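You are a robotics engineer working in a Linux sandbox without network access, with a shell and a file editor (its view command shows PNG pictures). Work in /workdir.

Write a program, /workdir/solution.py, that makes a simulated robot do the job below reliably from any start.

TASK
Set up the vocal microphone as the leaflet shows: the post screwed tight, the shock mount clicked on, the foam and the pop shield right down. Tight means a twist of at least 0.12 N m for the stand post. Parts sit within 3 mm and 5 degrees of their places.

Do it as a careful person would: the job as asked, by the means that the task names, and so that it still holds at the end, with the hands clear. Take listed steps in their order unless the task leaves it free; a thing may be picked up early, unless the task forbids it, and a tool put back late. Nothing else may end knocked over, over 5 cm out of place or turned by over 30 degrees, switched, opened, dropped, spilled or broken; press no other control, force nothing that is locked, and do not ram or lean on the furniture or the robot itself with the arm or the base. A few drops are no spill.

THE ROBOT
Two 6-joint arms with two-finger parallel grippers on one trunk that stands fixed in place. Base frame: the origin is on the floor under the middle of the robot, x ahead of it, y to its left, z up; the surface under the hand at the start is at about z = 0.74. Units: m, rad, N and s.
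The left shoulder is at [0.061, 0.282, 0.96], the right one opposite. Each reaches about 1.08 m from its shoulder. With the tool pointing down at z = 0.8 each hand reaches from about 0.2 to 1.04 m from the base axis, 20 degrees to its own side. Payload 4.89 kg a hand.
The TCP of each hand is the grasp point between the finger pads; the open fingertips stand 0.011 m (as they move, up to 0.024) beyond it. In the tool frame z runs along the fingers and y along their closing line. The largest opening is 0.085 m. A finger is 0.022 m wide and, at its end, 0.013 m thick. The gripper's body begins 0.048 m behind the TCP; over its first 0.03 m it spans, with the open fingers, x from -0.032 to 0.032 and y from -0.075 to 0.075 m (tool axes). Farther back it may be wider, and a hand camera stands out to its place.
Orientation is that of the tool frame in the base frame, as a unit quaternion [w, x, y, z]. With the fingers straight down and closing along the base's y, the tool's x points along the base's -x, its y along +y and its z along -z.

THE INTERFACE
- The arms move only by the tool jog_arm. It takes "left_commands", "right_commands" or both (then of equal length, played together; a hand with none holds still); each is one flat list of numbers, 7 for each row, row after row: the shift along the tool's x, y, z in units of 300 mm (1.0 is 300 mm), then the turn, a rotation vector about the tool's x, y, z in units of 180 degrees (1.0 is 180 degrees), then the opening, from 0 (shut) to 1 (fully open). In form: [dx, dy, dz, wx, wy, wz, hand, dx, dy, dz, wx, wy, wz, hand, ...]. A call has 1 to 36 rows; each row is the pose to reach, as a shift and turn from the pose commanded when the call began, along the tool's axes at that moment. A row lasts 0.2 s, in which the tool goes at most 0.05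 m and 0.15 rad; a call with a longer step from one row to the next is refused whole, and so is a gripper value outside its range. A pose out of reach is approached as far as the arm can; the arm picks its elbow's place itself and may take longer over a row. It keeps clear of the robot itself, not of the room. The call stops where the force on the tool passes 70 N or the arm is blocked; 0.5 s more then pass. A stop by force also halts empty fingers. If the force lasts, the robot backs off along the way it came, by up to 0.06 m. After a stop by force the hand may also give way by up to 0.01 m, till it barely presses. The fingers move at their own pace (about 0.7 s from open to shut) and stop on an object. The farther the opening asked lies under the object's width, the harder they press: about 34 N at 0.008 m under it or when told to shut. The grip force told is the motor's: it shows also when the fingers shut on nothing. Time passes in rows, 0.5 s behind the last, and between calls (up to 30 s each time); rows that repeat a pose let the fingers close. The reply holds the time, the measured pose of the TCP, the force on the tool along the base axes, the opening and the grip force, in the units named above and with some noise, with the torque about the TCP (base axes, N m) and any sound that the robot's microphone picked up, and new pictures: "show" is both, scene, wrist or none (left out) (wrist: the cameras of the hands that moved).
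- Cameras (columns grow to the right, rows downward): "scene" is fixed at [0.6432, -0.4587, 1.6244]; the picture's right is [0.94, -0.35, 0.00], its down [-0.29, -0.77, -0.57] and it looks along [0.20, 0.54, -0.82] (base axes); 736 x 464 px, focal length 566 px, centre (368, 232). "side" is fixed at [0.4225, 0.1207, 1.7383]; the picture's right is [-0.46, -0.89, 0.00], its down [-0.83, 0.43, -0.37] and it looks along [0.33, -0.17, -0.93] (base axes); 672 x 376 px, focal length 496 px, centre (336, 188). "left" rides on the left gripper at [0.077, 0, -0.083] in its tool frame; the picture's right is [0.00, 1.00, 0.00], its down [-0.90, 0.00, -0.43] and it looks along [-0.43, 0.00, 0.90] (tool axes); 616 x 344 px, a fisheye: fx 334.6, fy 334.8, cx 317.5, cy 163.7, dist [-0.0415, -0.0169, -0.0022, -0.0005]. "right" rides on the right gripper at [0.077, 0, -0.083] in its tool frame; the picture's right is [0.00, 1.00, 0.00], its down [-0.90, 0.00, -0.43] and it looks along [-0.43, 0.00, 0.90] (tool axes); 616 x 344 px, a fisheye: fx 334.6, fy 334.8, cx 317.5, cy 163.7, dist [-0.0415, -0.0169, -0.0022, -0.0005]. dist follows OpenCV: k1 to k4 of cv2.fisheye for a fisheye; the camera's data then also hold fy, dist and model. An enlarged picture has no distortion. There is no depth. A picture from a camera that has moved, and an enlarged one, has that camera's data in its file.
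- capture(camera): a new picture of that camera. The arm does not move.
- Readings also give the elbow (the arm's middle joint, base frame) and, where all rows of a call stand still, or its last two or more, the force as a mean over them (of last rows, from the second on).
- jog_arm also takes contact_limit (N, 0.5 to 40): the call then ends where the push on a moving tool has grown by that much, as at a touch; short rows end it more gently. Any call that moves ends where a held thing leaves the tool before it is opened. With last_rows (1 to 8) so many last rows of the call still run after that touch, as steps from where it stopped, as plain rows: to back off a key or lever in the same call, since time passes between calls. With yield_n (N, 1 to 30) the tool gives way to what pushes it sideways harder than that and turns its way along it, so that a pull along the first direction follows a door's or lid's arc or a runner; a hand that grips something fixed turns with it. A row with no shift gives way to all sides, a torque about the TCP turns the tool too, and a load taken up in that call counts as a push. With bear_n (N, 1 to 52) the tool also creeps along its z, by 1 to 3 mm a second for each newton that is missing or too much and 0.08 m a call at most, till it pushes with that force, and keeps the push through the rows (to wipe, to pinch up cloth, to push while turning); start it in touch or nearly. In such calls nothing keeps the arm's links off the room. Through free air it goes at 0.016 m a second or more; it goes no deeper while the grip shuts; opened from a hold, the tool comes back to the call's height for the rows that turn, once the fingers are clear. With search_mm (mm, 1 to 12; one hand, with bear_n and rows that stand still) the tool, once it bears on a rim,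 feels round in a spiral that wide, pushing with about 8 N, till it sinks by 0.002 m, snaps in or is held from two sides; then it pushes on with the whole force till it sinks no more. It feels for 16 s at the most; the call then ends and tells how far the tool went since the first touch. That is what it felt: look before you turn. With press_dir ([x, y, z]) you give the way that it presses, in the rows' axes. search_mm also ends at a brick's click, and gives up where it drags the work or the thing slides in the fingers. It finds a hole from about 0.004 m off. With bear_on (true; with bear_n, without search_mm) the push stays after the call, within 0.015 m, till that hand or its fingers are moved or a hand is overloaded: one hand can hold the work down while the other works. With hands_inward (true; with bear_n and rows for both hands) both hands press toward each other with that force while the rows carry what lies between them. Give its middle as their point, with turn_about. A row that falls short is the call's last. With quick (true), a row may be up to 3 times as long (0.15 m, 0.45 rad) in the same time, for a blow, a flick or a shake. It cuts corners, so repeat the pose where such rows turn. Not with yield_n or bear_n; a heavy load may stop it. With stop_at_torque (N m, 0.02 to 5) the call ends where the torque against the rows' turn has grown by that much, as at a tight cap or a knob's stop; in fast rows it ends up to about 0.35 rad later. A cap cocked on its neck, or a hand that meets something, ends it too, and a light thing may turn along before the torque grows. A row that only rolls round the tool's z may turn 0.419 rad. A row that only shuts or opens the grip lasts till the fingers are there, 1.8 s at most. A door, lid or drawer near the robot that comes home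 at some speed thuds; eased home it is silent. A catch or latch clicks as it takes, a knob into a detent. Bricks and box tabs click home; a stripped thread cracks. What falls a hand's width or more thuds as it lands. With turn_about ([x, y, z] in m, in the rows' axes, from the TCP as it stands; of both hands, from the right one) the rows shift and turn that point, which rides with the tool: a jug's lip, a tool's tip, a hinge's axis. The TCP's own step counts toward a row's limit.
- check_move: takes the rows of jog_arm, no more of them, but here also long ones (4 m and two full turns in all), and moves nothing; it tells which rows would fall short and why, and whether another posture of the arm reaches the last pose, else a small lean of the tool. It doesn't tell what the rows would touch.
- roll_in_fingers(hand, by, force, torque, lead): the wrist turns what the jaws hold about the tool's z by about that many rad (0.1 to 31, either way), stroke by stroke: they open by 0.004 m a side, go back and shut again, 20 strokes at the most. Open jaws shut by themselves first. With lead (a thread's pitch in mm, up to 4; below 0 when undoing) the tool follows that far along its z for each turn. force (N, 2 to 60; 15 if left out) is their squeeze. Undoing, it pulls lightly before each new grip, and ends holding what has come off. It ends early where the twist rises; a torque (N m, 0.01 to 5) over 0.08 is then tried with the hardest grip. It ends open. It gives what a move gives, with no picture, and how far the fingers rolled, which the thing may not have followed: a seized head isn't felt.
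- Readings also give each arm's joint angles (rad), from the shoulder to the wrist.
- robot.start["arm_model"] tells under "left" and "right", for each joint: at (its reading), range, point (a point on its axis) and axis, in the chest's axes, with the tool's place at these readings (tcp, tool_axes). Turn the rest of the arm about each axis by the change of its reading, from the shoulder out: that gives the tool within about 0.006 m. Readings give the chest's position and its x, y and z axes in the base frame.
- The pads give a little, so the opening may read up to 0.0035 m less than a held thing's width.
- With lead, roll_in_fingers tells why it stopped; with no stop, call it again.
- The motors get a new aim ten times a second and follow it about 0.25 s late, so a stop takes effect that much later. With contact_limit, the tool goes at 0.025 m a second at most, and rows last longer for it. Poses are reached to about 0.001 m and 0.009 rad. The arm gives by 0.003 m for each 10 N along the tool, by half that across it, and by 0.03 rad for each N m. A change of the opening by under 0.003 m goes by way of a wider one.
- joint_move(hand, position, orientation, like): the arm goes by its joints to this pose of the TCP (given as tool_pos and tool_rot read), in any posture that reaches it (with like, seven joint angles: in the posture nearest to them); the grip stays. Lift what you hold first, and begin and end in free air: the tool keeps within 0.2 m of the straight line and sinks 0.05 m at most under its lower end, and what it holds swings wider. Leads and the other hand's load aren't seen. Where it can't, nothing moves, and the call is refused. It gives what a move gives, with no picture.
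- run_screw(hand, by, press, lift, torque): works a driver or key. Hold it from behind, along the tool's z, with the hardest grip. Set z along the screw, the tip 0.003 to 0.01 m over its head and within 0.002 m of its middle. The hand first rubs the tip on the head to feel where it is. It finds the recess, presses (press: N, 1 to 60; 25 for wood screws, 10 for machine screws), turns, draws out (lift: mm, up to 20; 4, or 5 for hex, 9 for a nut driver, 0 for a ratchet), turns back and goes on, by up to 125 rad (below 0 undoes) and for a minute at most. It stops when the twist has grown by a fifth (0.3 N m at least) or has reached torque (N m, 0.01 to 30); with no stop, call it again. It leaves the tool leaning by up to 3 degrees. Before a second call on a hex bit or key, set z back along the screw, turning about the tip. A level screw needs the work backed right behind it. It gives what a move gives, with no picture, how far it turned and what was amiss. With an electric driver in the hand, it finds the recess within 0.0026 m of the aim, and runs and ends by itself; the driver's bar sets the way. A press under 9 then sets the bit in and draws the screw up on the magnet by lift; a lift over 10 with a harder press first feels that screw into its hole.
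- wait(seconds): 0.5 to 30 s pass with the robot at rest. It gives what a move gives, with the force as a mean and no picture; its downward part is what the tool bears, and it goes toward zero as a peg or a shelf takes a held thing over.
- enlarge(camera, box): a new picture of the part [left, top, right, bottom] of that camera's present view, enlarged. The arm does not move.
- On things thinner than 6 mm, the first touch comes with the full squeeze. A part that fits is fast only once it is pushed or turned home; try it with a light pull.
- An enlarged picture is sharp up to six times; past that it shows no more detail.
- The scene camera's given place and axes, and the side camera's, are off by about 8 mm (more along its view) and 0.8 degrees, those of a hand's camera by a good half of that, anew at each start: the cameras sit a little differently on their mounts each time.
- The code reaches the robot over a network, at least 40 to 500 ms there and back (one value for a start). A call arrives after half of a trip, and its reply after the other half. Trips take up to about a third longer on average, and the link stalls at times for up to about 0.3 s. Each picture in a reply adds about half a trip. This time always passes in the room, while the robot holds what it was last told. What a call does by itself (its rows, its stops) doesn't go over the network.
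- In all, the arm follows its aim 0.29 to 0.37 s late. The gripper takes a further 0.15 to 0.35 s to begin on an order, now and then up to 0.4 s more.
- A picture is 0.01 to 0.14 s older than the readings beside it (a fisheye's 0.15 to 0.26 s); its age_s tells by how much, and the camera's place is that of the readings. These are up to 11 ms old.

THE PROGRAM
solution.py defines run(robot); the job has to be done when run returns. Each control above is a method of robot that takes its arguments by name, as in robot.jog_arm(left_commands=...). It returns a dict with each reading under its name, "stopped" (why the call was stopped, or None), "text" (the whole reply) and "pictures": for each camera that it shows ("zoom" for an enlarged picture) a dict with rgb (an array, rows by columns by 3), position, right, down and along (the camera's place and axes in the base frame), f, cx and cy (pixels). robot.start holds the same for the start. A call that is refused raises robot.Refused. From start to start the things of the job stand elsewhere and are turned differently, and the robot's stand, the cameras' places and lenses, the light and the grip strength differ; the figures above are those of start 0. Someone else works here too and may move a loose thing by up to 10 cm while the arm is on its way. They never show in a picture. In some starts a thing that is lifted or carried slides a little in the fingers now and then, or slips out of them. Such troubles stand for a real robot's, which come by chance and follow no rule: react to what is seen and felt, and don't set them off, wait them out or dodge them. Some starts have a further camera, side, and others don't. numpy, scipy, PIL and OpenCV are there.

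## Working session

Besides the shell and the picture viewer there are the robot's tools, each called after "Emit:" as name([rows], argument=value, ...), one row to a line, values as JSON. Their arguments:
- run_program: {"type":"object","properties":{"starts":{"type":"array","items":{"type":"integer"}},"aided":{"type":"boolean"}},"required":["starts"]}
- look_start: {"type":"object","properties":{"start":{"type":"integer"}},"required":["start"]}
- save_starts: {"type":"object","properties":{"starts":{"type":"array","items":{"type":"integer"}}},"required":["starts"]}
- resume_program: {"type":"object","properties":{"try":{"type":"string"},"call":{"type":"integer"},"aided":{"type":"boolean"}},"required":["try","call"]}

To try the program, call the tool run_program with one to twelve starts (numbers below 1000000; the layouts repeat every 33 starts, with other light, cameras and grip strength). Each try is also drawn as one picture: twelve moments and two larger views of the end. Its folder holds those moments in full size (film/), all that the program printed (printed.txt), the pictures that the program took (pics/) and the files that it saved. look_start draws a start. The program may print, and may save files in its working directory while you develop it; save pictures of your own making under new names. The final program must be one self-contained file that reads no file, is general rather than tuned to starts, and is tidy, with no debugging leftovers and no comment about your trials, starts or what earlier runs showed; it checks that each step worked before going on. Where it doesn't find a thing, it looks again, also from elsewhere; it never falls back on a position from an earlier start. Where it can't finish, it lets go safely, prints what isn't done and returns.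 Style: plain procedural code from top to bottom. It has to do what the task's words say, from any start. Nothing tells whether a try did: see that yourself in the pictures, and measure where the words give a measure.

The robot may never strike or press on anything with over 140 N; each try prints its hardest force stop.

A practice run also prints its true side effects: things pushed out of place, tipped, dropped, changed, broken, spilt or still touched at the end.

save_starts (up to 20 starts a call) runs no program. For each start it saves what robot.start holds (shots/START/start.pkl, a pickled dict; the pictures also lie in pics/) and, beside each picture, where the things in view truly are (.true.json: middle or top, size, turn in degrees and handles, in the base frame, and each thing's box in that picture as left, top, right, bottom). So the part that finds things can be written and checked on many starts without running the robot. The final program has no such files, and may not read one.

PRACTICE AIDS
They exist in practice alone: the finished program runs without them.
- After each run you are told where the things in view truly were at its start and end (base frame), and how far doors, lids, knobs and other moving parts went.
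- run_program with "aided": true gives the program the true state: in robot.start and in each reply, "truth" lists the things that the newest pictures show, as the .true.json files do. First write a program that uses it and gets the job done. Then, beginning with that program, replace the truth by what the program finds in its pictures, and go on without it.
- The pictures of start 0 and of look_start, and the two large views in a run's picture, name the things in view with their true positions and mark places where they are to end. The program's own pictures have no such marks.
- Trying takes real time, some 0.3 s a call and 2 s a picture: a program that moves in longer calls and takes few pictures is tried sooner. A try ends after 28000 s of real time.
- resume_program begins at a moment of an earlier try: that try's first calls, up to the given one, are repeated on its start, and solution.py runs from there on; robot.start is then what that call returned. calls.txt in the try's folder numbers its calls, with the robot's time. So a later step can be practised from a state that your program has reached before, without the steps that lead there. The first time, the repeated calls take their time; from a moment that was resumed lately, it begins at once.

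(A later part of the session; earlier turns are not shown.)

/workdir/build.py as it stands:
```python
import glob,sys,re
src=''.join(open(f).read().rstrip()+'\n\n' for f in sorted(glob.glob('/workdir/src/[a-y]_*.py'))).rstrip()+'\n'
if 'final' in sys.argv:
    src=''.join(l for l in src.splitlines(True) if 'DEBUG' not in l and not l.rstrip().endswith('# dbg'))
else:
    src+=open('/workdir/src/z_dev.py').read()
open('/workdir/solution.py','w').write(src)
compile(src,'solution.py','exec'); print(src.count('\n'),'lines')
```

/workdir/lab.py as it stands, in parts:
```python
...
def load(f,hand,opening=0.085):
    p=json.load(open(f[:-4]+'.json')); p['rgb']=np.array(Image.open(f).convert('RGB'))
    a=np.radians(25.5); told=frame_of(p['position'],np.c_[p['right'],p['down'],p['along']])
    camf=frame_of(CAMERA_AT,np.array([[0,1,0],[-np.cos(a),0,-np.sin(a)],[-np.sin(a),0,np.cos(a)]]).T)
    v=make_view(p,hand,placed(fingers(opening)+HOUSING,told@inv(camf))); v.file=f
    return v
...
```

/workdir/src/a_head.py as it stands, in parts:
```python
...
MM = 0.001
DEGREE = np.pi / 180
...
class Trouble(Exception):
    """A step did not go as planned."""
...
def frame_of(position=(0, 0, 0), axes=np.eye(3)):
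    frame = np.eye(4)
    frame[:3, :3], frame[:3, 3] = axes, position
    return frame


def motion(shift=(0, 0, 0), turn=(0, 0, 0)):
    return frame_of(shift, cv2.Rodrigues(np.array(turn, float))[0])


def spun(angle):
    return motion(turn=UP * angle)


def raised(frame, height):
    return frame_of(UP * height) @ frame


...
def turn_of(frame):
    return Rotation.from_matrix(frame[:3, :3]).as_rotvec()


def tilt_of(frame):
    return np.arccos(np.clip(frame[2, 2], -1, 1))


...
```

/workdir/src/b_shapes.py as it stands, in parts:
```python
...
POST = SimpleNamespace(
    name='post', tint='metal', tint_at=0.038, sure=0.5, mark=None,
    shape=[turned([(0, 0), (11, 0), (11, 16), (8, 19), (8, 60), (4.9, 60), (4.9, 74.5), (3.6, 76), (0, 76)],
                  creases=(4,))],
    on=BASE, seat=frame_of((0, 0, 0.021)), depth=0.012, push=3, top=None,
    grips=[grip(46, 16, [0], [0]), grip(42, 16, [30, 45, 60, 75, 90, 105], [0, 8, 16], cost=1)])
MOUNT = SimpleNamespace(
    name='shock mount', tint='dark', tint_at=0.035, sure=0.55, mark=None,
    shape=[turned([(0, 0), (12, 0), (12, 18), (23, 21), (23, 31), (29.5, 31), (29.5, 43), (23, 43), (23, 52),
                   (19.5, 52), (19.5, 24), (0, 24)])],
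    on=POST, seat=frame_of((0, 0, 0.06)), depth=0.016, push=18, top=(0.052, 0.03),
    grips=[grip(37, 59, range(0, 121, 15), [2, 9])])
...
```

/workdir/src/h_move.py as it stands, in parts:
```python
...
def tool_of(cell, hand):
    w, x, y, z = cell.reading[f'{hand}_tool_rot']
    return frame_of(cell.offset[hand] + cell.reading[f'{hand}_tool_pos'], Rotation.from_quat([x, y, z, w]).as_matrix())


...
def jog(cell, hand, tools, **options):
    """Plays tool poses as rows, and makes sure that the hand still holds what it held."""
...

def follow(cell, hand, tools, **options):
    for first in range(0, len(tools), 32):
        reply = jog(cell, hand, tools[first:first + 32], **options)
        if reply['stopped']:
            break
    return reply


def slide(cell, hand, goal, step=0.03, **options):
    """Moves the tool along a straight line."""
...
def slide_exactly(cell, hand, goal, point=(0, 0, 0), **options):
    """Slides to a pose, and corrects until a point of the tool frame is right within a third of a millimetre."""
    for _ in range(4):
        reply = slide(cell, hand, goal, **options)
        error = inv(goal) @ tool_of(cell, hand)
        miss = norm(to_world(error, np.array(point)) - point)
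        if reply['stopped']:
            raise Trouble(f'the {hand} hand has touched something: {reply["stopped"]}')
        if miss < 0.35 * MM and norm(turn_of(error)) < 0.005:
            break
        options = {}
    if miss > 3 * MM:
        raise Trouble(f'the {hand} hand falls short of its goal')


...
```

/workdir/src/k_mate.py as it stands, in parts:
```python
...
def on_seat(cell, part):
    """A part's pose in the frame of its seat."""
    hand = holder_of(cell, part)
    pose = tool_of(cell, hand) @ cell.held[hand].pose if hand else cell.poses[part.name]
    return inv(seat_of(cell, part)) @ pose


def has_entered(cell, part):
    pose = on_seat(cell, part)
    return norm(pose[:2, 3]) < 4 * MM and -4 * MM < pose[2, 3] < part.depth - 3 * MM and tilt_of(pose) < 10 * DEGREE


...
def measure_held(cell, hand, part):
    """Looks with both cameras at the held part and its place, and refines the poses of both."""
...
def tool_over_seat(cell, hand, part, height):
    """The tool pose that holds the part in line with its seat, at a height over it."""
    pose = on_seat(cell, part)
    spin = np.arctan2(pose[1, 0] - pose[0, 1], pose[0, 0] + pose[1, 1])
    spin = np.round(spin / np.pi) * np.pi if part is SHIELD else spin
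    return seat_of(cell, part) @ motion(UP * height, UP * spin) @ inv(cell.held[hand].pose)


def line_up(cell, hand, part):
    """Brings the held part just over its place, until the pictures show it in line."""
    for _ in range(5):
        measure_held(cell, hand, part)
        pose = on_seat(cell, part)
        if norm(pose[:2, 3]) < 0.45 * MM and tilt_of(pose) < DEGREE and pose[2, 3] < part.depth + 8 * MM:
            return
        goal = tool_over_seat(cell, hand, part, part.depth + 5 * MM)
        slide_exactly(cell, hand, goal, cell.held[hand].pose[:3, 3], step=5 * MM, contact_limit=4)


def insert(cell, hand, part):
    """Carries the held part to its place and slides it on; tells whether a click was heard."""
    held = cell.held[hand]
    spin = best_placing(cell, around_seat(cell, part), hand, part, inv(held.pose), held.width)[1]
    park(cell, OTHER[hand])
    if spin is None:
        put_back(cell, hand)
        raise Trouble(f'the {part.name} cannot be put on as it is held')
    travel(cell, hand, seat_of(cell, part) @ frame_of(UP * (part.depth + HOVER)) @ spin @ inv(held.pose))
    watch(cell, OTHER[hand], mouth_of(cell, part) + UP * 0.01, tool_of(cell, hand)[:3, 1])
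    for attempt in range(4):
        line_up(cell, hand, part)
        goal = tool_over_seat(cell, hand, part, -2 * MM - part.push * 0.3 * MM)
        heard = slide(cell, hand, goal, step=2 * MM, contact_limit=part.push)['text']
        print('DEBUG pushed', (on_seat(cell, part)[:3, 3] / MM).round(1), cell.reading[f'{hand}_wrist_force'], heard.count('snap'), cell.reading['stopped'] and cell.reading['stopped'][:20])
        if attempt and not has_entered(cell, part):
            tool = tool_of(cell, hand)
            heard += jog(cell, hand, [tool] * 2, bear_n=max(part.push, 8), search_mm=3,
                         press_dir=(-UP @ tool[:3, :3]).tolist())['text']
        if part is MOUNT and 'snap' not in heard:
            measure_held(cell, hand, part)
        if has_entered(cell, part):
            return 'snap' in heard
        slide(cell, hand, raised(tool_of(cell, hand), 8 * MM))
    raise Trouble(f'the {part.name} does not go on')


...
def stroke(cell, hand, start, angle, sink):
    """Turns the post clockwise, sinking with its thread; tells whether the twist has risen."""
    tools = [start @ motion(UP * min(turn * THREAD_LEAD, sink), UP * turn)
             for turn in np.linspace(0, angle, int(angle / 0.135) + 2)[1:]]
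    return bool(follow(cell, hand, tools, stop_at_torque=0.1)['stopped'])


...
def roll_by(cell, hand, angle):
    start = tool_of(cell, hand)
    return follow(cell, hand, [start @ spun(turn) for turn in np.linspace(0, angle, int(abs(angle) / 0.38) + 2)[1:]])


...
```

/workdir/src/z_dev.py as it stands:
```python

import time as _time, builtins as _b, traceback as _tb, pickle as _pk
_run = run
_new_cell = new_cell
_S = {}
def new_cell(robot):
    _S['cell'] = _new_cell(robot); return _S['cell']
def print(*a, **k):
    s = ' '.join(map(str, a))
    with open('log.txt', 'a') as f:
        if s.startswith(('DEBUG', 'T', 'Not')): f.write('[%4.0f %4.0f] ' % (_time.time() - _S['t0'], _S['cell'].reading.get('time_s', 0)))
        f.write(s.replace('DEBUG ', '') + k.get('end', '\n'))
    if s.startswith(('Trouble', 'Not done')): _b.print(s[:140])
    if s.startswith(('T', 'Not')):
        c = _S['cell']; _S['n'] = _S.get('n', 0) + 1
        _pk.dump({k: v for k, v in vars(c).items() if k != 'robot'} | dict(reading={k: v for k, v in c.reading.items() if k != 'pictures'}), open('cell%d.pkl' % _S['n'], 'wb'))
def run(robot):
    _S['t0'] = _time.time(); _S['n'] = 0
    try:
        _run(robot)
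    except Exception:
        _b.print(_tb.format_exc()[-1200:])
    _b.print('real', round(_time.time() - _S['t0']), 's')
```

```bash
cd /workdir; python - <<'E'
import re
def sub(f,a,b):
    s=open(f).read(); assert s.count(a)==1,(f,a,s.count(a)); open(f,'w').write(s.replace(a,b))
h='src/h_move.py'
sub(h,'''def follow(cell, hand, tools, **options):
    for first in range(0, len(tools), 32):
        reply = jog(cell, hand, tools[first:first + 32], **options)
''','''def follow(cell, hand, tools, rest=2, **options):
    """Plays any number of tool poses; each call ends with some rows in which the arm comes to rest."""
    for first in range(0, len(tools), 34):
        rows = tools[first:first + 34]
        reply = jog(cell, hand, rows + rows[-1:] * rest, **options)
''')
sub(h,'''        if reply['stopped']:
            raise Trouble(f'the {hand} hand has touched''','''        print('   reach', ((tool_of(cell, hand) @ frame_of(point) - goal @ frame_of(point))[:3, 3] / MM).round(1), (turn_of(error) / MM).round(0))  # dbg
        if reply['stopped']:
            raise Trouble(f'the {hand} hand has touched''')
k='src/k_mate.py'
sub(k,'''    for _ in range(5):
        measure_held(cell, hand, part)
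        pose = on_seat(cell, part)
        if norm(pose[:2, 3]) < 0.45 * MM and tilt_of(pose) < DEGREE and pose[2, 3] < part.depth + 8 * MM:
            return
        goal = tool_over_seat(cell, hand, part, part.depth + 5 * MM)
        slide_exactly(cell, hand, goal, cell.held[hand].pose[:3, 3], step=5 * MM, contact_limit=4)
''','''    for _ in range(4):
        measure_held(cell, hand, part)
        pose = on_seat(cell, part)
        goal = tool_over_seat(cell, hand, part, part.depth + 5 * MM)
        slide_exactly(cell, hand, goal, cell.held[hand].pose[:3, 3], step=5 * MM, contact_limit=4)
        if norm(pose[:2, 3]) < 1.5 * MM and tilt_of(pose) < 1.5 * DEGREE and pose[2, 3] < part.depth + 10 * MM:
            return
''')
sub(k,'''        if part is MOUNT and 'snap' not in heard:
''','''        if part is not POST and 'snap' not in heard and has_entered(cell, part) and on_seat(cell, part)[2, 3] > MM:
            goal = raised(tool_of(cell, hand), -on_seat(cell, part)[2, 3] - 4 * MM)
            heard += slide(cell, hand, goal, step=2 * MM, contact_limit=max(part.push, 10))['text']
            print('DEBUG pushed again', (on_seat(cell, part)[:3, 3] / MM).round(1), cell.reading[f'{hand}_wrist_force'])
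        if part is MOUNT and 'snap' not in heard:
''')
sub(k,'''    return follow(cell, hand, [start @ spun(turn) for turn in np.linspace(0, angle, int(abs(angle) / 0.38) + 2)[1:]])''',
'''    turns = np.linspace(0, angle, int(abs(angle) / 0.38) + 2)[1:]
    return follow(cell, hand, [start @ spun(turn) for turn in turns], rest=int(len(turns) > 1))''')
sub(k,"follow(cell, hand, tools, stop_at_torque=0.1)","follow(cell, hand, tools, rest=0, stop_at_torque=0.1)")
E
cat > t3.py <<'E'
from lab import *
c=SimpleNamespace(**pickle.load(open('cell33.pkl','rb'))) if isinstance(pickle.load(open('cell33.pkl','rb')),dict) else pickle.load(open('cell33.pkl','rb'))
print(vars(c).keys())
E
python t3.py; cat t4.py; cat t2.py | head -50
```

```text
dict_keys(['offset', 'mounting', 'poses', 'board'])
from lab import *
for s in map(int,sys.argv[2:]):
  V=survey_views(f'{sys.argv[1]}_start{s}'); c=bare_cell(); t=time.time(); print(s,calibrate(c,V),time.time()-t)
  t=time.time(); [add_search_maps(v) for v in V]
  others=[]; T=truth(s); c.poses={}
  for n,P in PN.items():
    t=time.time(); p,sh,k=search(c,V,P,others); others+=placed(P.shape,p); tr=T[FULL[n]]; c.poses[n]=p
    print(n,(to_world(p,UP*MID[n]*MM)-tr['centre'])*1000,round(tilt_of(p)/DEGREE),tr['tilt'],round(np.arctan2(p[1,0],p[0,0])/DEGREE,1),tr['yaw'],round(sh,2),round(time.time()-t,1))
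  pickle.dump(c,open(f'cell{s}.pkl','wb'))
exec(open('/workdir/src/a_head.py').read()); exec(open('/workdir/src/c_arm.py').read())
np.set_printoptions(precision=2,suppress=True,linewidth=160)
CAM=np.array([0.077,0,-0.083])
def viewing_pose(eye,target,heading):
    along=unit(np.array(target)-eye); h=np.array([np.cos(heading),np.sin(heading),0])
    y=unit(np.cross(UP,h)); y=unit(y-along*(y@along))
    side=np.cross(y,along); a=0.28
    z=np.cos(a)*along+np.sin(a)*side; R=np.c_[np.cross(y,z),y,z]
    return frame_of(eye-R@CAM,R)
SV=[((0.72,0.00,1.17),(0.86,0.16),60),((0.62,0.16,1.17),(0.70,0.16),10),((0.50,-0.04,1.13),(0.78,0.02),-20),((0.50,0.28,1.13),(0.76,0.08),-35),((0.74,0.36,1.13),(0.76,0.06),-90),((0.76,0.12,1.18),(0.80,0.08),-160)]
if __name__=='__main__':
 for h in('left','right'):
  s=SIDE[h]; H=np.eye(9)/np.array([10,10,10,5,5,10,3,3,10])**2
  for C,P,hd in SV:
    T=viewing_pose(np.array(C)*[1,s,1]+[0,0.03,0],np.array([*P,0.75])*[1,s,1]+[0,0.03,0],np.radians(hd*s)); q=joints_for(h,T); print(h,T[:3,3],T[:3,2],q,reachable(q))
    J=np.c_[np.zeros((3,3)),T[:3,:3],np.eye(3)]/0.3; H+=J.T@J; H[:3,:3]+=np.eye(3)/0.6**2
  print(np.sqrt(np.diag(inv(H))))
```

```bash
cd /workdir; python build.py
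```

```text
1466 lines
```

Emit:
run_program(starts=[64])

```text
start 64: the program ran to its end; ended at 588 s after 284 calls; force stops 0; side effects: none; picture: runs/023_start64/film.png
truly, at the start (base frame, m): round stand base middle [0.613, 0.159, 0.769], turned 14.0 degrees; vocal microphone middle [0.899, -0.203, 0.762], turned -1.0 degrees; foam windscreen middle [0.751, 0.061, 0.786], turned 32.0 degrees; pop shield middle [0.793, 0.212, 0.864], turned -87.0 degrees; stand post middle [0.669, -0.166, 0.778], turned 113.0 degrees; shock mount middle [0.735, -0.147, 0.763], turned -36.0 degrees; synthesiser tuning knob middle [0.725, -0.287, 0.803], turned to -0.0 degrees (shut -135.0, open 135.0); synthesiser speed knob middle [0.725, -0.359, 0.803], turned to -0.0 degrees (shut -135.0, open 135.0); desk synthesiser middle [0.673, -0.395, 0.769], turned -90.0 degrees; synthesiser brightness knob middle [0.725, -0.431, 0.803], turned to -0.0 degrees (shut -135.0, open 135.0); microphone work board middle [0.74, 0.062, 0.757], turned -87.0 degrees; blue patch plug middle [0.826, -0.203, 0.746], turned -90.0 degrees; blue patch plug middle [0.826, -0.237, 0.746], turned -90.0 degrees; purple patch plug middle [0.826, -0.273, 0.746], turned -90.0 degrees; purple patch plug middle [0.826, -0.307, 0.746], turned -90.0 degrees; synthesiser loudness knob middle [0.725, -0.503, 0.803], turned to -0.0 degrees (shut -135.0, open 135.0)
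truly, at the end (base frame, m): round stand base middle [0.612, 0.16, 0.769], turned 13.0 degrees; vocal microphone middle [0.612, 0.16, 0.92], turned 118.0 degrees; foam windscreen middle [0.611, 0.16, 0.962], turned 45.0 degrees; pop shield middle [0.557, 0.147, 0.88], turned -166.0 degrees; stand post middle [0.612, 0.16, 0.811], turned 133.0 degrees; shock mount middle [0.612, 0.16, 0.859], turned 114.0 degrees
truly, parts that move: synthesiser tuning knob turns from -135 (shut) to 135 (open) degrees: -0 at the start, -0 to -0 on the way, -0 at the end; synthesiser speed knob turns from -135 (shut) to 135 (open) degrees: -0 at the start, -0 to -0 on the way, -0 at the end; synthesiser brightness knob turns from -135 (shut) to 135 (open) degrees: -0 at the start, -0 to -0 on the way, -0 at the end; synthesiser loudness knob turns from -135 (shut) to 135 (open) degrees: -0 at the start, -0 to -0 on the way, -0 at the end
real 932 s
```

```bash
cd /workdir; cat runs/023_start64/log.txt | cut -c1-200
```

```text
[  91   59] found base (array([0.6122, 0.1597, 0.752 ]), 0) 0.82 1892
[  97   59] found pop shield (array([0.7928, 0.2105, 0.7519]), 1) 0.77 2329
[  98   59] found foam (array([0.7512, 0.0612, 0.752 ]), 0) 0.96 982
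[ 109   59] found microphone (array([ 0.9005, -0.1393,  0.7585]), 87) 0.78 1330
[ 120   59] found shock mount (array([ 0.7409, -0.1243,  0.7498]), 60) 0.67 1334
[ 123   59] found post (array([ 0.669 , -0.1662,  0.74  ]), 0) 0.78 741
[ 135   59] grasp post right cost 2.98 pitch 0
[ 158   96] close post [0.1 0.  0. ] 0.83 89
   reach [-2.7  0.   0.9] [-6. -4.  0.]
   reach [-0.2 -0.1  1.1] [ 6.  2. -0.]
   reach [0.7 0.3 0.1] [-6. -4.  0.]
   reach [-0.7  0.7  0. ] [-0.  6. -0.]
[ 187  116]  stack [ 0.5 -0.1  0. ] -0.2 0.78 425 held [ 0.5  0.7 -0.3] 0.84 65 off [ 5.5  1.3 47.9] 0.6
   reach [-2.3 -1.1  1. ] [-4. -7. -0.]
   reach [ 0.5  0.  -0.1] [-1.  1.  0.]
   reach [ 0.5  0.  -0.1] [-1.  1.  0.]
   reach [-1.9  0.1 -0.2] [-1.  1.  0.]
[ 197  123]  stack [-0. -0.  0.] -0.1 0.75 396 held [-0.   0.5  0. ] 0.82 78 off [-1.7  1.  16.8] 0.4
   reach [ 0.2 -0.1  0.4] [7. 5. 0.]
   reach [-0.5 -0.2  0.3] [-2. -2.  0.]
   reach [ 0.5  0.2 -0.1] [-2. -2.  0.]
   reach [-0.3 -0.5 -0.3] [ 6. -3.  0.]
[ 206  128]  stack [ 0.1 -0.1  0. ] -0.1 0.76 398 held [0.  0.1 0.3] 0.82 78 off [-0.4 -0.2 17. ] 0.3
   reach [ 0.5 -0.6  0.8] [-3.  7.  0.]
   reach [0.1 1.1 0.1] [-6. -3. -0.]
   reach [-0.5  0.3 -0.2] [ 3. -4.  0.]
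   reach [ 1.1 -0.2 -0.3] [6. 4. 0.]
[ 215  136] pushed [ 0.7 -0.2 10.9] [-1.7, 0.2, -1.1] 0 stopped in row 5 (ri
[ 220  137]  stack [-0.1  0.1  0. ] 0.1 0.74 396 held [-0.1  0.1 -0.1] 0.85 80 off [ 1.  -0.4 18.5] 0.3
   reach [-0.8 -0.5  0. ] [-6. -6. -0.]
   reach [-0.3 -0.3 -0.1] [-4.  4.  0.]
   reach [ 0.4  0.7 -0.2] [5. 1. 0.]
   reach [-0.5  0.4  0.4] [5. 1. 0.]
[ 231  145] pushed [-0.7 -0.   6.6] [-0.4, 0.2, -0.2] 0 stopped in row 8 (ri
[ 251  156]  stack [-0.6 -0.3  0. ] 0.3 0.72 375 inspect post [-0.  -0.2  5.6] 0.2 0.88
[ 266  169]  stack [0.6 0.  0. ] 0.0 0.92 173    reach [ 2.6  2.6 -0.5] [ 4. -3.  4.]
   reach [-0.5 -0.1 -0.3] [-4. -2. -6.]
   reach [-0.1 -0.8  0.6] [-4. -2.  4.]
   reach [0.2 0.6 0.2] [7. 5. 4.]
[ 274  177] screw right -3.2 2.4 5.6
   reach [-0.4  0.2  0.4] [-3. -1.  3.]
   reach [-0.4  0.2  0.3] [-3. -1.  3.]
   reach [ 0.8 -0.2  0.4] [-3. -1. -5.]
   reach [0.1 0.3 0.4] [5. 3. 1.]
[ 303  194]  stroke 4.2 [1.9, -2.7, -0.1] 0.0215 0
   reach [0.  0.1 0.1] [-6. -0.  3.]
   reach [-0.1  0.   0.1] [ 2.  6. -5.]
   reach [-0.1  0.  -0. ] [-2. -8.  3.]
   reach [-0.2  0.  -0. ] [ 8. -2.  3.]
[ 335  213]  stroke 8.4 [-2.1, -3.9, 0.1] 0.0214 0
   reach [ 0.  -0.2  0.1] [ 3.  3. -1.]
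[ 362  229]  stroke 12.6 [-0.4, 0.8, 0.2] 0.0219 0
   reach [1.  0.4 0.6] [-0. -0.  1.]
   reach [-0.1 -0.1 -1.6] [-0. -0.  1.]
   reach [-0.3 -0.2  0.5] [-0. -0.  1.]
   reach [-0.6  0.4 -0.4] [-0. -0.  1.]
[ 398  249]  stroke 16.8 [-1.8, -5.9, -0.4] 0.0217 0
   reach [ 0.6  0.1 -0.4] [2. 8. 3.]
   reach [-1.  -0.6  1.5] [-2. -6.  1.]
   reach [ 0.1 -0.4 -0.2] [1. 4. 1.]
   reach [-0.4  0.7 -0.3] [1. 4. 1.]
[ 427  268]  stroke 21.0 [-2.3, -3.9, 0.0] 0.0216 0
   reach [-0.1  0.4 -0.2] [ 1. -4. -3.]
   reach [ 0.3 -0.3 -0.1] [-1.  3.  5.]
   reach [ 0.2 -0.3  0.9] [-1.  4. -3.]
   reach [0.  0.7 0. ] [ 1. -4. -3.]
[ 470  296] twists [0.12, 0.1, 0.1, 0.15, 0.14, 0.14, 0.03, 0.16, 0.11, 0.17, 0.17, 0.23, 0.24]
[ 470  296]  stroke 23.1 [1.1, -3.4, -0.1] 0.0216 0.18
[ 484  306]  stack [-0.   0.9  0. ] -0.5 0.81 371 inspect post [-0.4 -0.1  0.3] 0.2 0.78
[ 484  306] The post is on.
[ 494  306] grasp shock mount right cost 2.81 pitch 30
[ 517  328] close shock mount [-0.1 -0.  -0.3] 0.71 137
   reach [ 0.9 -0.4 -0.7] [-4. -0. -4.]
   reach [ 1.1 -0.5 -0.7] [ 7. -1.  3.]
   reach [-0.4  0.2  0.3] [-4. -0. -4.]
   reach [-0.4  0.2  0.2] [2. 2. 6.]
[ 556  352]  stack [-0.3  0.1  0. ] 0.4 0.78 387 held [-0.2  1.3  0.9] 0.59 204 off [ 1.7 -0.5 53.1] 0.9
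   reach [-1.4  2.   0.7] [-1.  4.  0.]
   reach [-0.   0.2  0.8] [ 2. -4. -1.]
   reach [-0.1 -0.7 -0.3] [-1.  4.  0.]
   reach [ 0.7  0.9 -0.4] [ 2. -6. -1.]
[ 577  362]  stack [0.  0.1 0. ] -0.0 0.8 381 held [-0.6  0.1 -0. ] 0.77 233 off [ 0.3  1.  20.5] 0.4
   reach [-0.2 -0.5 -0.5] [-2.  7.  1.]
   reach [-0.6  0.2 -0.3] [ 0.  1. -0.]
   reach [ 0.9 -0.3  0.4] [ 0.  1. -0.]
   reach [-0.6  0.1 -0.7] [ 0.  1. -0.]
[ 593  372] pushed [ 0.5 -0.  -0.2] [-1.3, -1.3, 12.7] 1 None
[ 604  378]  stack [-0.2  0.   0. ] -0.2 0.81 371 inspect shock mount [ 0.  -0.1 -0.1] 0.3 0.79
[ 604  378] The shock mount is on.
[ 608  378] grasp microphone right cost 2.77 pitch 60
[ 623  394] close microphone [-0.3  0.2 -0.5] 0.88 165
   reach [ 1.9  3.8 -0.3] [-2.  4. -3.]
   reach [ 1.  -1.2 -1.1] [ 6. -0.  3.]
   reach [-1.4 -0.3 -0.1] [-5. -4. -4.]
   reach [0.6 0.6 0.9] [ 6. -0.  3.]
[ 661  419]  stack [ 0.4 -0.2 -0. ] -0.1 0.75 215 held [-0.2  1.4  2. ] 0.69 201 off [-0.5  1.  67.7] 0.4
   reach [ 0.6 -0.5 -0.7] [ 1.  1. -1.]
   reach [-0.1 -1.  -0.3] [ 1.  1. -1.]
   reach [-0.4  0.1  0.2] [2. 0. 1.]
   reach [ 0.  -0.9 -0.3] [2. 0. 1.]
[ 675  426]  stack [ 0.1 -0.2 -0. ] -0.4 0.79 201 held [0.  0.1 0. ] 0.71 228 off [-0.1 -0.8 32.8] 0.2
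   reach [ 0.5  1.5 -0.3] [-1.  3.  2.]
   reach [0.1 0.1 0.8] [-0. -4.  0.]
   reach [ 0.2  0.1 -0.9] [-0. -4.  0.]
   reach [-0.3  0.1 -0.3] [-2.  5.  2.]
[ 692  436] pushed [-0.2  0.5 -0.8] [0.3, -0.8, -0.2] 0 stopped in row 21 (r
[ 704  443]  stack [-0.4 -0.3  0. ] 0.2 0.7 328 inspect microphone [-0.1  0.1 -0.9] 0.2 0.86
[ 704  443] The microphone is on.
[ 706  443] grasp foam right cost 0.41 pitch 0
[ 722  457] close foam [ 0.3  0.2 -0. ] 0.93 97
   reach [0.4 2.1 0.4] [ 3. -3.  2.]
   reach [ 0.1  0.7 -0.4] [-5.  3.  2.]
   reach [ 0.7 -1.1  0.7] [3. 5. 2.]
   reach [ 0.6 -0.3 -0.4] [-5. -5.  2.]
[ 758  478]  stack [-0.2  0.8  0. ] 0.1 0.85 539 held [-0.8  0.5  0.4] 0.94 136 off [-1.1  2.  91.3] 0.2
   reach [ 0.8 -0.7  0.9] [-2.  4. -0.]
   reach [ 0.8 -0.8 -0.1] [ 2. -5. -0.]
   reach [-0.5  0.4 -1.4] [-2.  4. -0.]
   reach [-1.1 -1.  -0.5] [ 2. -5. -0.]
[ 772  486]  stack [ 0.3  0.2 -0. ] 0.2 0.87 492 held [ 0.5  0.9 -0.1] 0.87 135 off [-0.5 -0.  59.4] 1.2
   reach [-0.   0.   0.8] [-3.  1.  0.]
   reach [-0.4  0.8 -0.2] [-3.  1.  0.]
   reach [ 0.  -0.4  1. ] [7. 5. 0.]
   reach [0.1 0.1 0. ] [-2. -7.  0.]
[ 793  499] pushed [2.1 0.5 0.8] [0.5, -0.6, 1.1] 0 stopped in row 34 (r
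[ 803  505]  stack [-0.  -0.1 -0. ] 0.0 0.89 319 inspect foam [1.  0.3 1. ] 0.6 0.93
[ 803  505] The foam is on.
[ 803  505] grasp pop shield left cost 3.55 pitch 0
[ 817  519] close pop shield [-0.1 -0.5  0. ] 0.89 168
   reach [-1.  -1.9 -1. ] [2. 2. 1.]
   reach [-0.2  0.2  0.4] [2. 2. 1.]
   reach [-0.3  0.2  0.4] [ 0. -7. -9.]
   reach [ 0.1  0.2 -0.1] [ 4.  2. -1.]
[ 860  547]  stack [-0.3 -0.1  0. ] 0.2 0.78 656 held [-0.3 -2.2  0.1] 0.75 211 off [-3.1  4.4 53.5] 0.3
   reach [ 2.8 -0.6 -1.3] [-3.  1.  1.]
   reach [-0.7 -0.1 -0.4] [-3.  1.  1.]
   reach [-0.1 -0.2  0.4] [ 6. -1.  1.]
   reach [ 1.3 -1.4  0.5] [-5. -8.  1.]
[ 874  554]  stack [ 0.  -0.1  0. ] -0.1 0.77 665 held [-0.  -0.3 -0. ] 0.78 245 off [ 0.8 -1.9 23.4] 0.5
   reach [0.5 0.1 0.2] [-3.  2.  0.]
   reach [-1.1 -0.7 -1.2] [ 6. -0.  0.]
   reach [0.2 0.6 0.5] [-3.  2.  0.]
   reach [0.2 0.6 0.5] [-3.  2.  0.]
[ 886  560]  stack [0.1 0.2 0. ] 0.2 0.77 645 held [ 0.4 -0.2  0.1] 0.79 246 off [ 0.6  0.3 23.6] 0.2
   reach [-0.9 -1.4 -0.6] [ 5. -2. -5.]
   reach [1.6 1.  0.4] [-3. -0. -5.]
   reach [ 0.5 -0.2  0.2] [-3. -3.  5.]
   reach [-0.8  0.1  0. ] [ 3.  2. -5.]
[ 902  570] pushed [-0.7 -0.7  0.2] [-0.4, -0.2, 0.8] 0 stopped in row 15 (l
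[ 916  576]  stack [-0.4 -0.1  0. ] -0.0 0.69 616 inspect pop shield [-0.7 -0.6 -0.2] 0.2 0.82
[ 916  576] The pop shield is on.
```

View /workdir/runs/023_start64/film.png

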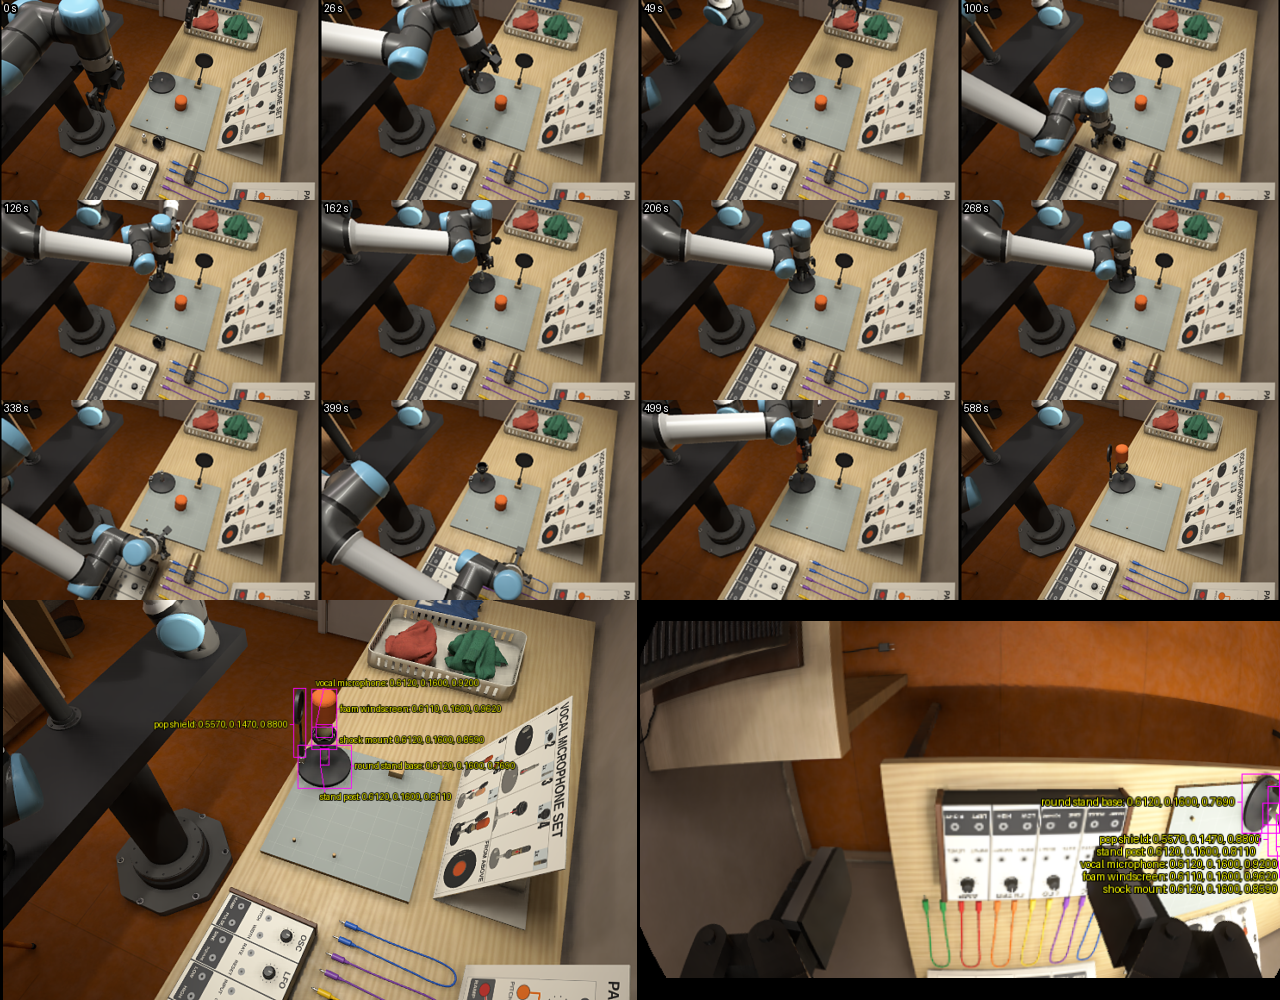

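```bash
cd /workdir; cat > solution.py <<'E'
import numpy as np, pickle
def run(robot):
    log=[]
    def go(tag,row,n=2):
        r=robot.jog_arm(right_commands=(list(row)+[1.0])*n)
        log.append((tag,row,r['right_tool_pos'],r['right_tool_rot'],r['right_joint angles'] if 'right_joint angles' in r else None))
    go('0',[0]*6)
    for k in range(16): go('x',[0.25/300,0,0,0,0,0])
    for k in range(8): go('-x',[-0.25/300,0,0,0,0,0])
    for k in range(12): go('z',[0,0,0.25/300,0,0,0])
    for k in range(16): go('ry',[0,0,0,0,0.0015/np.pi,0])
    for k in range(8): go('-ry',[0,0,0,0,-0.0015/np.pi,0])
    go('big',[0.01,0.02,0.03,0.01,0.02,0.03],3)
    for k in range(12): go('y',[0,0.25/300,0,0,0,0])
    for k in range(12): go('rz',[0,0,0,0,0,0.0015/np.pi])
    pickle.dump(log,open('log.pkl','wb'))
E
```

```text
(no output)
```

Emit:
run_program(starts=[1], aided=true)

```text
start 1: the program ran to its end; ended at 96 s after 86 calls; force stops 0; side effects: none; picture: runs/024_start1/film.png
truly, at the start (base frame, m): round stand base middle [0.64, 0.147, 0.769], turned -65.0 degrees; vocal microphone middle [0.848, -0.013, 0.814], turned -92.0 degrees; foam windscreen middle [0.801, 0.1, 0.786], turned 135.0 degrees; pop shield middle [0.8, 0.201, 0.864], turned -90.0 degrees; stand post middle [0.679, -0.145, 0.778], turned -165.0 degrees; shock mount middle [0.745, -0.056, 0.778], turned -152.0 degrees; synthesiser tuning knob middle [0.725, -0.287, 0.803], turned to -0.0 degrees (shut -135.0, open 135.0); microphone work board middle [0.74, 0.055, 0.757], turned -90.0 degrees; synthesiser speed knob middle [0.725, -0.359, 0.803], turned to -0.0 degrees (shut -135.0, open 135.0); desk synthesiser middle [0.673, -0.395, 0.769], turned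 -90.0 degrees; synthesiser brightness knob middle [0.725, -0.431, 0.803], turned to -0.0 degrees (shut -135.0, open 135.0)
truly, at the end (base frame, m): round stand base middle [0.64, 0.147, 0.769], turned -65.0 degrees; vocal microphone middle [0.848, -0.013, 0.814], turned -92.0 degrees; foam windscreen middle [0.801, 0.1, 0.786], turned 135.0 degrees; pop shield middle [0.8, 0.201, 0.864], turned -90.0 degrees; stand post middle [0.679, -0.145, 0.778], turned -165.0 degrees; shock mount middle [0.745, -0.056, 0.778], turned -152.0 degrees; synthesiser tuning knob middle [0.725, -0.287, 0.803], turned to -0.0 degrees (shut -135.0, open 135.0); microphone work board middle [0.74, 0.055, 0.757], turned -90.0 degrees; synthesiser speed knob middle [0.725, -0.359, 0.803], turned to -0.0 degrees (shut -135.0, open 135.0); desk synthesiser middle [0.673, -0.395, 0.769], turned -90.0 degrees; blue patch plug middle [0.826, -0.203, 0.746], turned -90.0 degrees; synthesiser brightness knob middle [0.725, -0.431, 0.803], turned to -0.0 degrees (shut -135.0, open 135.0)
truly, parts that move: synthesiser tuning knob turns from -135 (shut) to 135 (open) degrees: -0 at the start, -0 to -0 on the way, -0 at the end; synthesiser speed knob turns from -135 (shut) to 135 (open) degrees: -0 at the start, -0 to -0 on the way, -0 at the end; synthesiser brightness knob turns from -135 (shut) to 135 (open) degrees: -0 at the start, -0 to -0 on the way, -0 at the end
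```

```bash
cd /workdir; cat > t3.py <<'E'
from lab import *
L=pickle.load(open('runs/024_start1/log.pkl','rb'))
def F(e):
    w,x,y,z=e[3]; return frame_of(e[2],Rotation.from_quat([x,y,z,w]).as_matrix())
A=F(L[0]); C=A.copy()
np.set_printoptions(precision=1,suppress=True,linewidth=170)
for e in L:
    C=C@motion(np.array(e[1][:3])*0.3,np.array(e[1][3:])*np.pi)
    T=F(e)
    print('%4s'%e[0],(C-A)[:3,3]*1000,turn_of(C@inv(A))*1000,'|',(T-A)[:3,3]*1000,turn_of(T@inv(A))*1000,(np.array(e[4])-L[0][4])*1000)
E
python t3.py
```

```text
   0 [0. 0. 0.] [-0. -0. -0.] | [0. 0. 0.] [-0. -0. -0.] [0. 0. 0. 0. 0. 0. 0.]
   x [-0.2  0.   0. ] [-0. -0. -0.] | [0. 0. 0.] [-0. -0. -0.] [0. 0. 0. 0. 0. 0. 0.]
   x [-0.5  0.   0. ] [-0. -0. -0.] | [0. 0. 0.] [-0. -0. -0.] [0. 0. 0. 0. 0. 0. 0.]
   x [-0.7  0.   0. ] [-0. -0. -0.] | [0. 0. 0.] [-0. -0. -0.] [0. 0. 0. 0. 0. 0. 0.]
   x [-1.  0.  0.] [-0. -0. -0.] | [0. 0. 0.] [-0. -0. -0.] [0. 0. 0. 0. 0. 0. 0.]
   x [-1.2  0.   0. ] [-0. -0. -0.] | [-1.  -0.1 -0.1] [-0. -2. -0.] [ 0. -2.  0.  2.  1.  0.  2.]
   x [-1.5  0.   0. ] [-0. -0. -0.] | [-1.  -0.1 -0.2] [-0. -0. -0.] [ 0. -2.  0.  2.  1.  0.  2.]
   x [-1.7  0.   0. ] [-0. -0. -0.] | [-1.  -0.1 -0.2] [-0. -0. -0.] [ 0. -2.  0.  2.  1.  0.  2.]
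   x [-2.  0.  0.] [-0. -0. -0.] | [-1.6  0.5  0. ] [-0. -2. -0.] [ 2. -4.  0.  4.  1.  0.  4.]
   x [-2.2  0.   0. ] [-0. -0. -0.] | [-2.2 -0.6 -0.1] [-0. -2. -0.] [ 0. -6.  0.  5.  1.  0.  2.]
   x [-2.5  0.   0. ] [-0. -0. -0.] | [-2.2 -0.6 -0.2] [-0. -0. -0.] [ 0. -6.  0.  5.  1.  0.  2.]
   x [-2.7  0.   0. ] [-0. -0. -0.] | [-2.2 -0.6 -0.1] [-0. -0. -0.] [ 0. -6.  0.  5.  1.  0.  2.]
   x [-3.  0.  0.] [-0. -0. -0.] | [-2.2 -0.6 -0.1] [-0. -0. -0.] [ 0. -6.  0.  5.  1.  0.  2.]
   x [-3.2  0.   0. ] [-0. -0. -0.] | [-3.1 -0.4  0. ] [-0. -2. -0.] [ 2. -7.  0.  7.  1.  2.  2.]
   x [-3.5  0.   0. ] [-0. -0. -0.] | [-3.  -0.4  0. ] [-0. -0. -0.] [ 0. -7.  0.  7.  1.  0.  2.]
   x [-3.7  0.   0. ] [-0. -0. -0.] | [-3.  -0.4  0. ] [-0. -0. -0.] [ 0. -7.  0.  7.  1.  0.  2.]
   x [-4.  0.  0.] [-0. -0. -0.] | [-3.  -0.4  0. ] [-0. -0. -0.] [ 0. -7.  0.  7.  1.  0.  2.]
  -x [-3.7  0.   0. ] [-0. -0. -0.] | [-3.  -0.4  0. ] [-0. -0. -0.] [ 0. -7.  0.  7.  1.  0.  2.]
  -x [-3.5  0.   0. ] [-0. -0. -0.] | [-3.  -0.4  0. ] [-0. -2. -0.] [ 0. -7.  0.  7.  1.  0.  2.]
  -x [-3.2  0.   0. ] [-0. -0. -0.] | [-3.  -0.4  0. ] [-0. -2. -0.] [ 0. -7.  0.  7.  1.  0.  2.]
  -x [-3.  0.  0.] [-0. -0. -0.] | [-2.2 -0.6 -0.1] [-0. -0. -0.] [ 0. -6.  0.  5.  1.  0.  2.]
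  -x [-2.7  0.   0. ] [-0. -0. -0.] | [-2.3 -0.6 -0.1] [-0. -2. -0.] [ 0. -6.  0.  5.  1.  0.  2.]
  -x [-2.5  0.   0. ] [-0. -0. -0.] | [-2.3 -0.6 -0.1] [-0. -0. -0.] [ 0. -6.  0.  5.  1.  0.  2.]
  -x [-2.2  0.   0. ] [-0. -0. -0.] | [-2.3 -0.6 -0.1] [-0. -0. -0.] [ 0. -6.  0.  5.  1.  0.  2.]
  -x [-2.  0.  0.] [-0. -0. -0.] | [-2.  -0.4  0.1] [-0. -2. -0.] [ 0. -6.  0.  4.  0.  2.  2.]
   z [-2.   0.  -0.2] [-0. -0. -0.] | [-1.8 -0.4  0. ] [-0. -0. -0.] [ 0. -6.  0.  4.  0.  0.  2.]
   z [-2.   0.  -0.5] [-0. -0. -0.] | [-1.8 -0.4  0. ] [-0. -0. -0.] [ 0. -6.  0.  4.  0.  0.  2.]
   z [-2.   0.  -0.7] [-0. -0. -0.] | [-1.7 -0.5 -0.9] [-0. -0. -0.] [ 0. -4.  0.  7.  3.  0.  2.]
   z [-2.  0. -1.] [-0. -0. -0.] | [-1.7 -0.5 -0.8] [-0. -0. -0.] [ 0. -4.  0.  7.  3.  0.  2.]
   z [-2.   0.  -1.2] [-0. -0. -0.] | [-1.7 -0.5 -0.8] [-0. -0. -0.] [ 0. -4.  0.  7.  3.  0.  2.]
   z [-2.   0.  -1.5] [-0. -0. -0.] | [-1.7 -0.5 -0.8] [-0. -0. -0.] [ 0. -4.  0.  7.  3.  0.  2.]
   z [-2.   0.  -1.7] [-0. -0. -0.] | [-1.7 -0.5 -0.8] [-0. -0. -0.] [ 0. -4.  0.  7.  3.  0.  2.]
   z [-2.  0. -2.] [-0. -0. -0.] | [-1.7 -0.5 -0.8] [-0. -0. -0.] [ 0. -4.  0.  7.  3.  0.  2.]
   z [-2.   0.  -2.2] [-0. -0. -0.] | [-1.5 -0.5 -1.6] [-0. -0. -0.] [ 0. -4.  0.  9.  5.  0.  2.]
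   z [-2.   0.  -2.5] [-0. -0. -0.] | [-1.6 -0.5 -1.5] [-0. -0. -0.] [ 0. -4.  0.  9.  5.  0.  2.]
   z [-2.   0.  -2.7] [-0. -0. -0.] | [-1.5 -0.5 -1.5] [-0. -0. -0.] [ 0. -4.  0.  9.  5.  0.  2.]
   z [-2.  0. -3.] [-0. -0. -0.] | [-1.9 -0.3 -2.9] [-0. -0. -0.] [ 0. -4.  0. 11.  8.  0.  2.]
  ry [-2.  0. -3.] [0.  1.5 0. ] | [-1.9 -0.3 -2.8] [-0. -0. -0.] [ 0. -4.  0. 11.  8.  0.  2.]
  ry [-2.  0. -3.] [0. 3. 0.] | [-1.8 -0.4 -1.8] [-0. -2. -0.] [ 0. -4.  0.  9.  5.  0.  2.]
  ry [-2.  0. -3.] [0.  4.5 0. ] | [-1.8 -0.4 -1.9] [-0. -0. -0.] [ 0. -4.  0.  9.  5.  0.  2.]
  ry [-2.  0. -3.] [0. 6. 0.] | [-1.8 -0.4 -3.1] [2. 6. 0.] [-1.  0.  0.  5. -2. -3. -1.]
  ry [-2.  0. -3.] [0.  7.5 0. ] | [-1.9 -0.4 -3.1] [2. 6. 0.] [-1.  0.  0.  5. -2. -3. -1.]
  ry [-2.  0. -3.] [0. 9. 0.] | [-1.9 -0.4 -3.1] [2. 6. 0.] [-1.  0.  0.  5. -2. -3. -1.]
  ry [-2.  0. -3.] [ 0.  10.5  0. ] | [-1.9 -0.4 -3.1] [2. 6. 0.] [-1.  0.  0.  5. -2. -3. -1.]
  ry [-2.  0. -3.] [ 0. 12.  0.] | [-1.9 -0.4 -3.1] [2. 6. 0.] [-1.  0.  0.  5. -2. -3. -1.]
  ry [-2.  0. -3.] [ 0.  13.5  0. ] | [-1.9 -0.4 -3.1] [2. 6. 0.] [-1.  0.  0.  5. -2. -3. -1.]
  ry [-2.  0. -3.] [ 0. 15.  0.] | [-1.8 -0.5 -3.1] [ 4. 16.  0.] [ -5.   3.   0.  -2. -12.  -9.  -3.]
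  ry [-2.  0. -3.] [ 0.  16.5  0. ] | [-1.8 -0.4 -3.1] [ 4. 16.  0.] [ -5.   3.   0.  -2. -12.  -9.  -3.]
  ry [-2.  0. -3.] [ 0. 18.  0.] | [-1.8 -0.5 -3.1] [ 4. 16.  0.] [ -5.   3.   0.  -2. -12.  -9.  -3.]
  ry [-2.  0. -3.] [ 0.  19.5  0. ] | [-1.8 -0.3 -3.1] [-4. 18.  0.] [  0.   7.   0.  -7. -18.  -2.   0.]
  ry [-2.  0. -3.] [ 0. 21.  0.] | [-1.7 -0.3 -3.1] [-4. 18.  0.] [ -1.   7.   0.  -7. -18.  -2.   0.]
  ry [-2.  0. -3.] [ 0.  22.5  0. ] | [-1.7 -0.4 -3.1] [-4. 18.  0.] [ -1.   7.   0.  -7. -18.  -2.   0.]
  ry [-2.  0. -3.] [ 0. 24.  0.] | [-1.7 -0.4 -3. ] [-2. 26.  0.] [ -3.  10.   0. -12. -28.  -5.  -1.]
 -ry [-2.  0. -3.] [ 0.  22.5  0. ] | [-1.7 -0.4 -3.1] [-2. 26.  0.] [ -3.  10.   0. -12. -28.  -5.  -1.]
 -ry [-2.  0. -3.] [ 0. 21.  0.] | [-1.7 -0.4 -3.1] [-2. 26.  0.] [ -3.  10.   0. -12. -28.  -5.  -1.]
 -ry [-2.  0. -3.] [ 0.  19.5  0. ] | [-1.7 -0.3 -3.1] [-4. 20.  0.] [  0.   7.   0.  -7. -18.  -2.   0.]
 -ry [-2.  0. -3.] [ 0. 18.  0.] | [-1.8 -0.3 -3.1] [-4. 20.  0.] [ -1.   7.   0.  -7. -18.  -2.   0.]
 -ry [-2.  0. -3.] [ 0.  16.5  0. ] | [-1.8 -0.3 -3.1] [-4. 20.  0.] [ -1.   7.   0.  -7. -18.  -2.   0.]
 -ry [-2.  0. -3.] [ 0. 15.  0.] | [-1.8 -0.3 -3.1] [-4. 20.  0.] [ -1.   7.   0.  -7. -18.  -2.   0.]
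 -ry [-2.  0. -3.] [ 0.  13.5  0. ] | [-1.7 -0.3 -3.1] [-4. 20.  0.] [ -1.   7.   0.  -7. -18.  -2.   0.]
 -ry [-2.  0. -3.] [ 0. 12.  0.] | [-1.8 -0.4 -2.9] [2. 6. 0.] [-1.  0.  0.  5. -2. -3. -1.]
 big [ -5.1   6.  -12. ] [-31.8  75.1 -93.9] | [ -5.    5.7 -11.1] [-34.   70.2 -94. ] [ 16.  45.   0. -42. -77.   7. 112.]
   y [ -5.1   6.3 -12. ] [-31.8  75.1 -93.9] | [ -5.    5.7 -11. ] [-34.   70.2 -94. ] [ 16.  45.   0. -42. -77.   7. 112.]
   y [ -5.    6.5 -12. ] [-31.8  75.1 -93.9] | [ -5.    5.7 -11.1] [-34.   70.2 -94. ] [ 16.  45.   0. -42. -77.   7. 112.]
   y [ -5.    6.8 -12. ] [-31.8  75.1 -93.9] | [ -5.    5.7 -11.1] [-34.   70.2 -94. ] [ 16.  45.   0. -42. -77.   7. 112.]
   y [ -5.   7. -12.] [-31.8  75.1 -93.9] | [ -4.3   6.8 -11.1] [-34.   70.2 -94. ] [ 18.  47.   0. -44. -77.   7. 114.]
   y [ -5.    7.3 -12. ] [-31.8  75.1 -93.9] | [ -4.3   6.7 -11.1] [-34.   70.2 -94. ] [ 18.  47.   0. -44. -77.   7. 114.]
   y [ -5.    7.5 -12. ] [-31.8  75.1 -93.9] | [ -4.3   6.7 -11.1] [-34.   70.2 -94. ] [ 18.  47.   0. -44. -77.   7. 114.]
   y [ -4.9   7.8 -12. ] [-31.8  75.1 -93.9] | [ -4.3   6.7 -11.1] [-34.   70.2 -94. ] [ 18.  47.   0. -44. -77.   7. 114.]
   y [ -4.9   8.  -12. ] [-31.8  75.1 -93.9] | [ -4.3   7.8 -11.2] [-34.   70.2 -94. ] [ 19.  49.   0. -45. -77.   7. 115.]
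   y [ -4.9   8.3 -12. ] [-31.8  75.1 -93.9] | [ -4.3   7.8 -11.2] [-34.   70.2 -94. ] [ 19.  49.   0. -45. -77.   7. 115.]
   y [ -4.9   8.5 -12. ] [-31.8  75.1 -93.9] | [ -4.3   7.8 -11.2] [-34.   70.2 -94. ] [ 19.  49.   0. -45. -77.   7. 115.]
   y [ -4.8   8.8 -12. ] [-31.8  75.1 -93.9] | [ -4.3   7.8 -11.2] [-34.   70.2 -94. ] [ 19.  49.   0. -45. -77.   7. 115.]
   y [ -4.8   9.  -12.1] [-31.8  75.1 -93.9] | [ -4.3   7.8 -11.1] [-34.   70.2 -94. ] [ 19.  49.   0. -45. -77.   7. 115.]
  rz [ -4.8   9.  -12.1] [-31.9  75.1 -95.4] | [ -4.3   7.8 -11.2] [-34.   70.2 -94. ] [ 19.  49.   0. -45. -77.   7. 115.]
  rz [ -4.8   9.  -12.1] [-31.9  75.  -96.9] | [ -4.1   8.8 -12. ] [-34.   70.2 -94. ] [ 21.  50.   0. -45. -75.   7. 117.]
  rz [ -4.8   9.  -12.1] [-32.   75.  -98.4] | [ -4.1   8.7 -12. ] [-34.   70.2 -94. ] [ 19.  50.   0. -45. -75.   7. 117.]
  rz [ -4.8   9.  -12.1] [-32.1  75.  -99.9] | [ -4.1   8.7 -12.1] [-34.   70.2 -94. ] [ 19.  50.   0. -45. -75.   7. 117.]
  rz [ -4.8   9.  -12.1] [ -32.1   75.  -101.4] | [ -4.    8.6 -11.1] [ -31.9   72.2 -104. ] [ 19.  49.   0. -47. -77.   7. 124.]
  rz [ -4.8   9.  -12.1] [ -32.2   75.  -102.9] | [ -4.    8.6 -11.1] [ -31.9   72.2 -104. ] [ 19.  49.   0. -47. -77.   7. 124.]
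  rz [ -4.8   9.  -12.1] [ -32.2   74.9 -104.4] | [ -4.    8.5 -11.1] [ -31.9   72.2 -104. ] [ 19.  49.   0. -47. -77.   7. 124.]
  rz [ -4.8   9.  -12.1] [ -32.3   74.9 -105.9] | [ -4.    8.5 -11.1] [ -31.9   72.2 -104. ] [ 19.  49.   0. -47. -77.   7. 124.]
  rz [ -4.8   9.  -12.1] [ -32.3   74.9 -107.4] | [ -4.    8.5 -11.1] [ -31.9   72.2 -104. ] [ 19.  49.   0. -47. -77.   7. 124.]
  rz [ -4.8   9.  -12.1] [ -32.4   74.9 -108.9] | [ -4.    8.5 -11.1] [ -31.9   72.2 -112. ] [ 19.  49.   0. -47. -77.   5. 133.]
  rz [ -4.8   9.  -12.1] [ -32.5   74.9 -110.4] | [ -4.    8.5 -11.1] [ -31.9   72.2 -112. ] [ 19.  49.   0. -47. -77.   5. 133.]
  rz [ -4.8   9.  -12.1] [ -32.5   74.8 -111.9] | [ -4.    8.5 -11.1] [ -31.9   72.2 -112. ] [ 19.  49.   0. -47. -77.   5. 133.]
```

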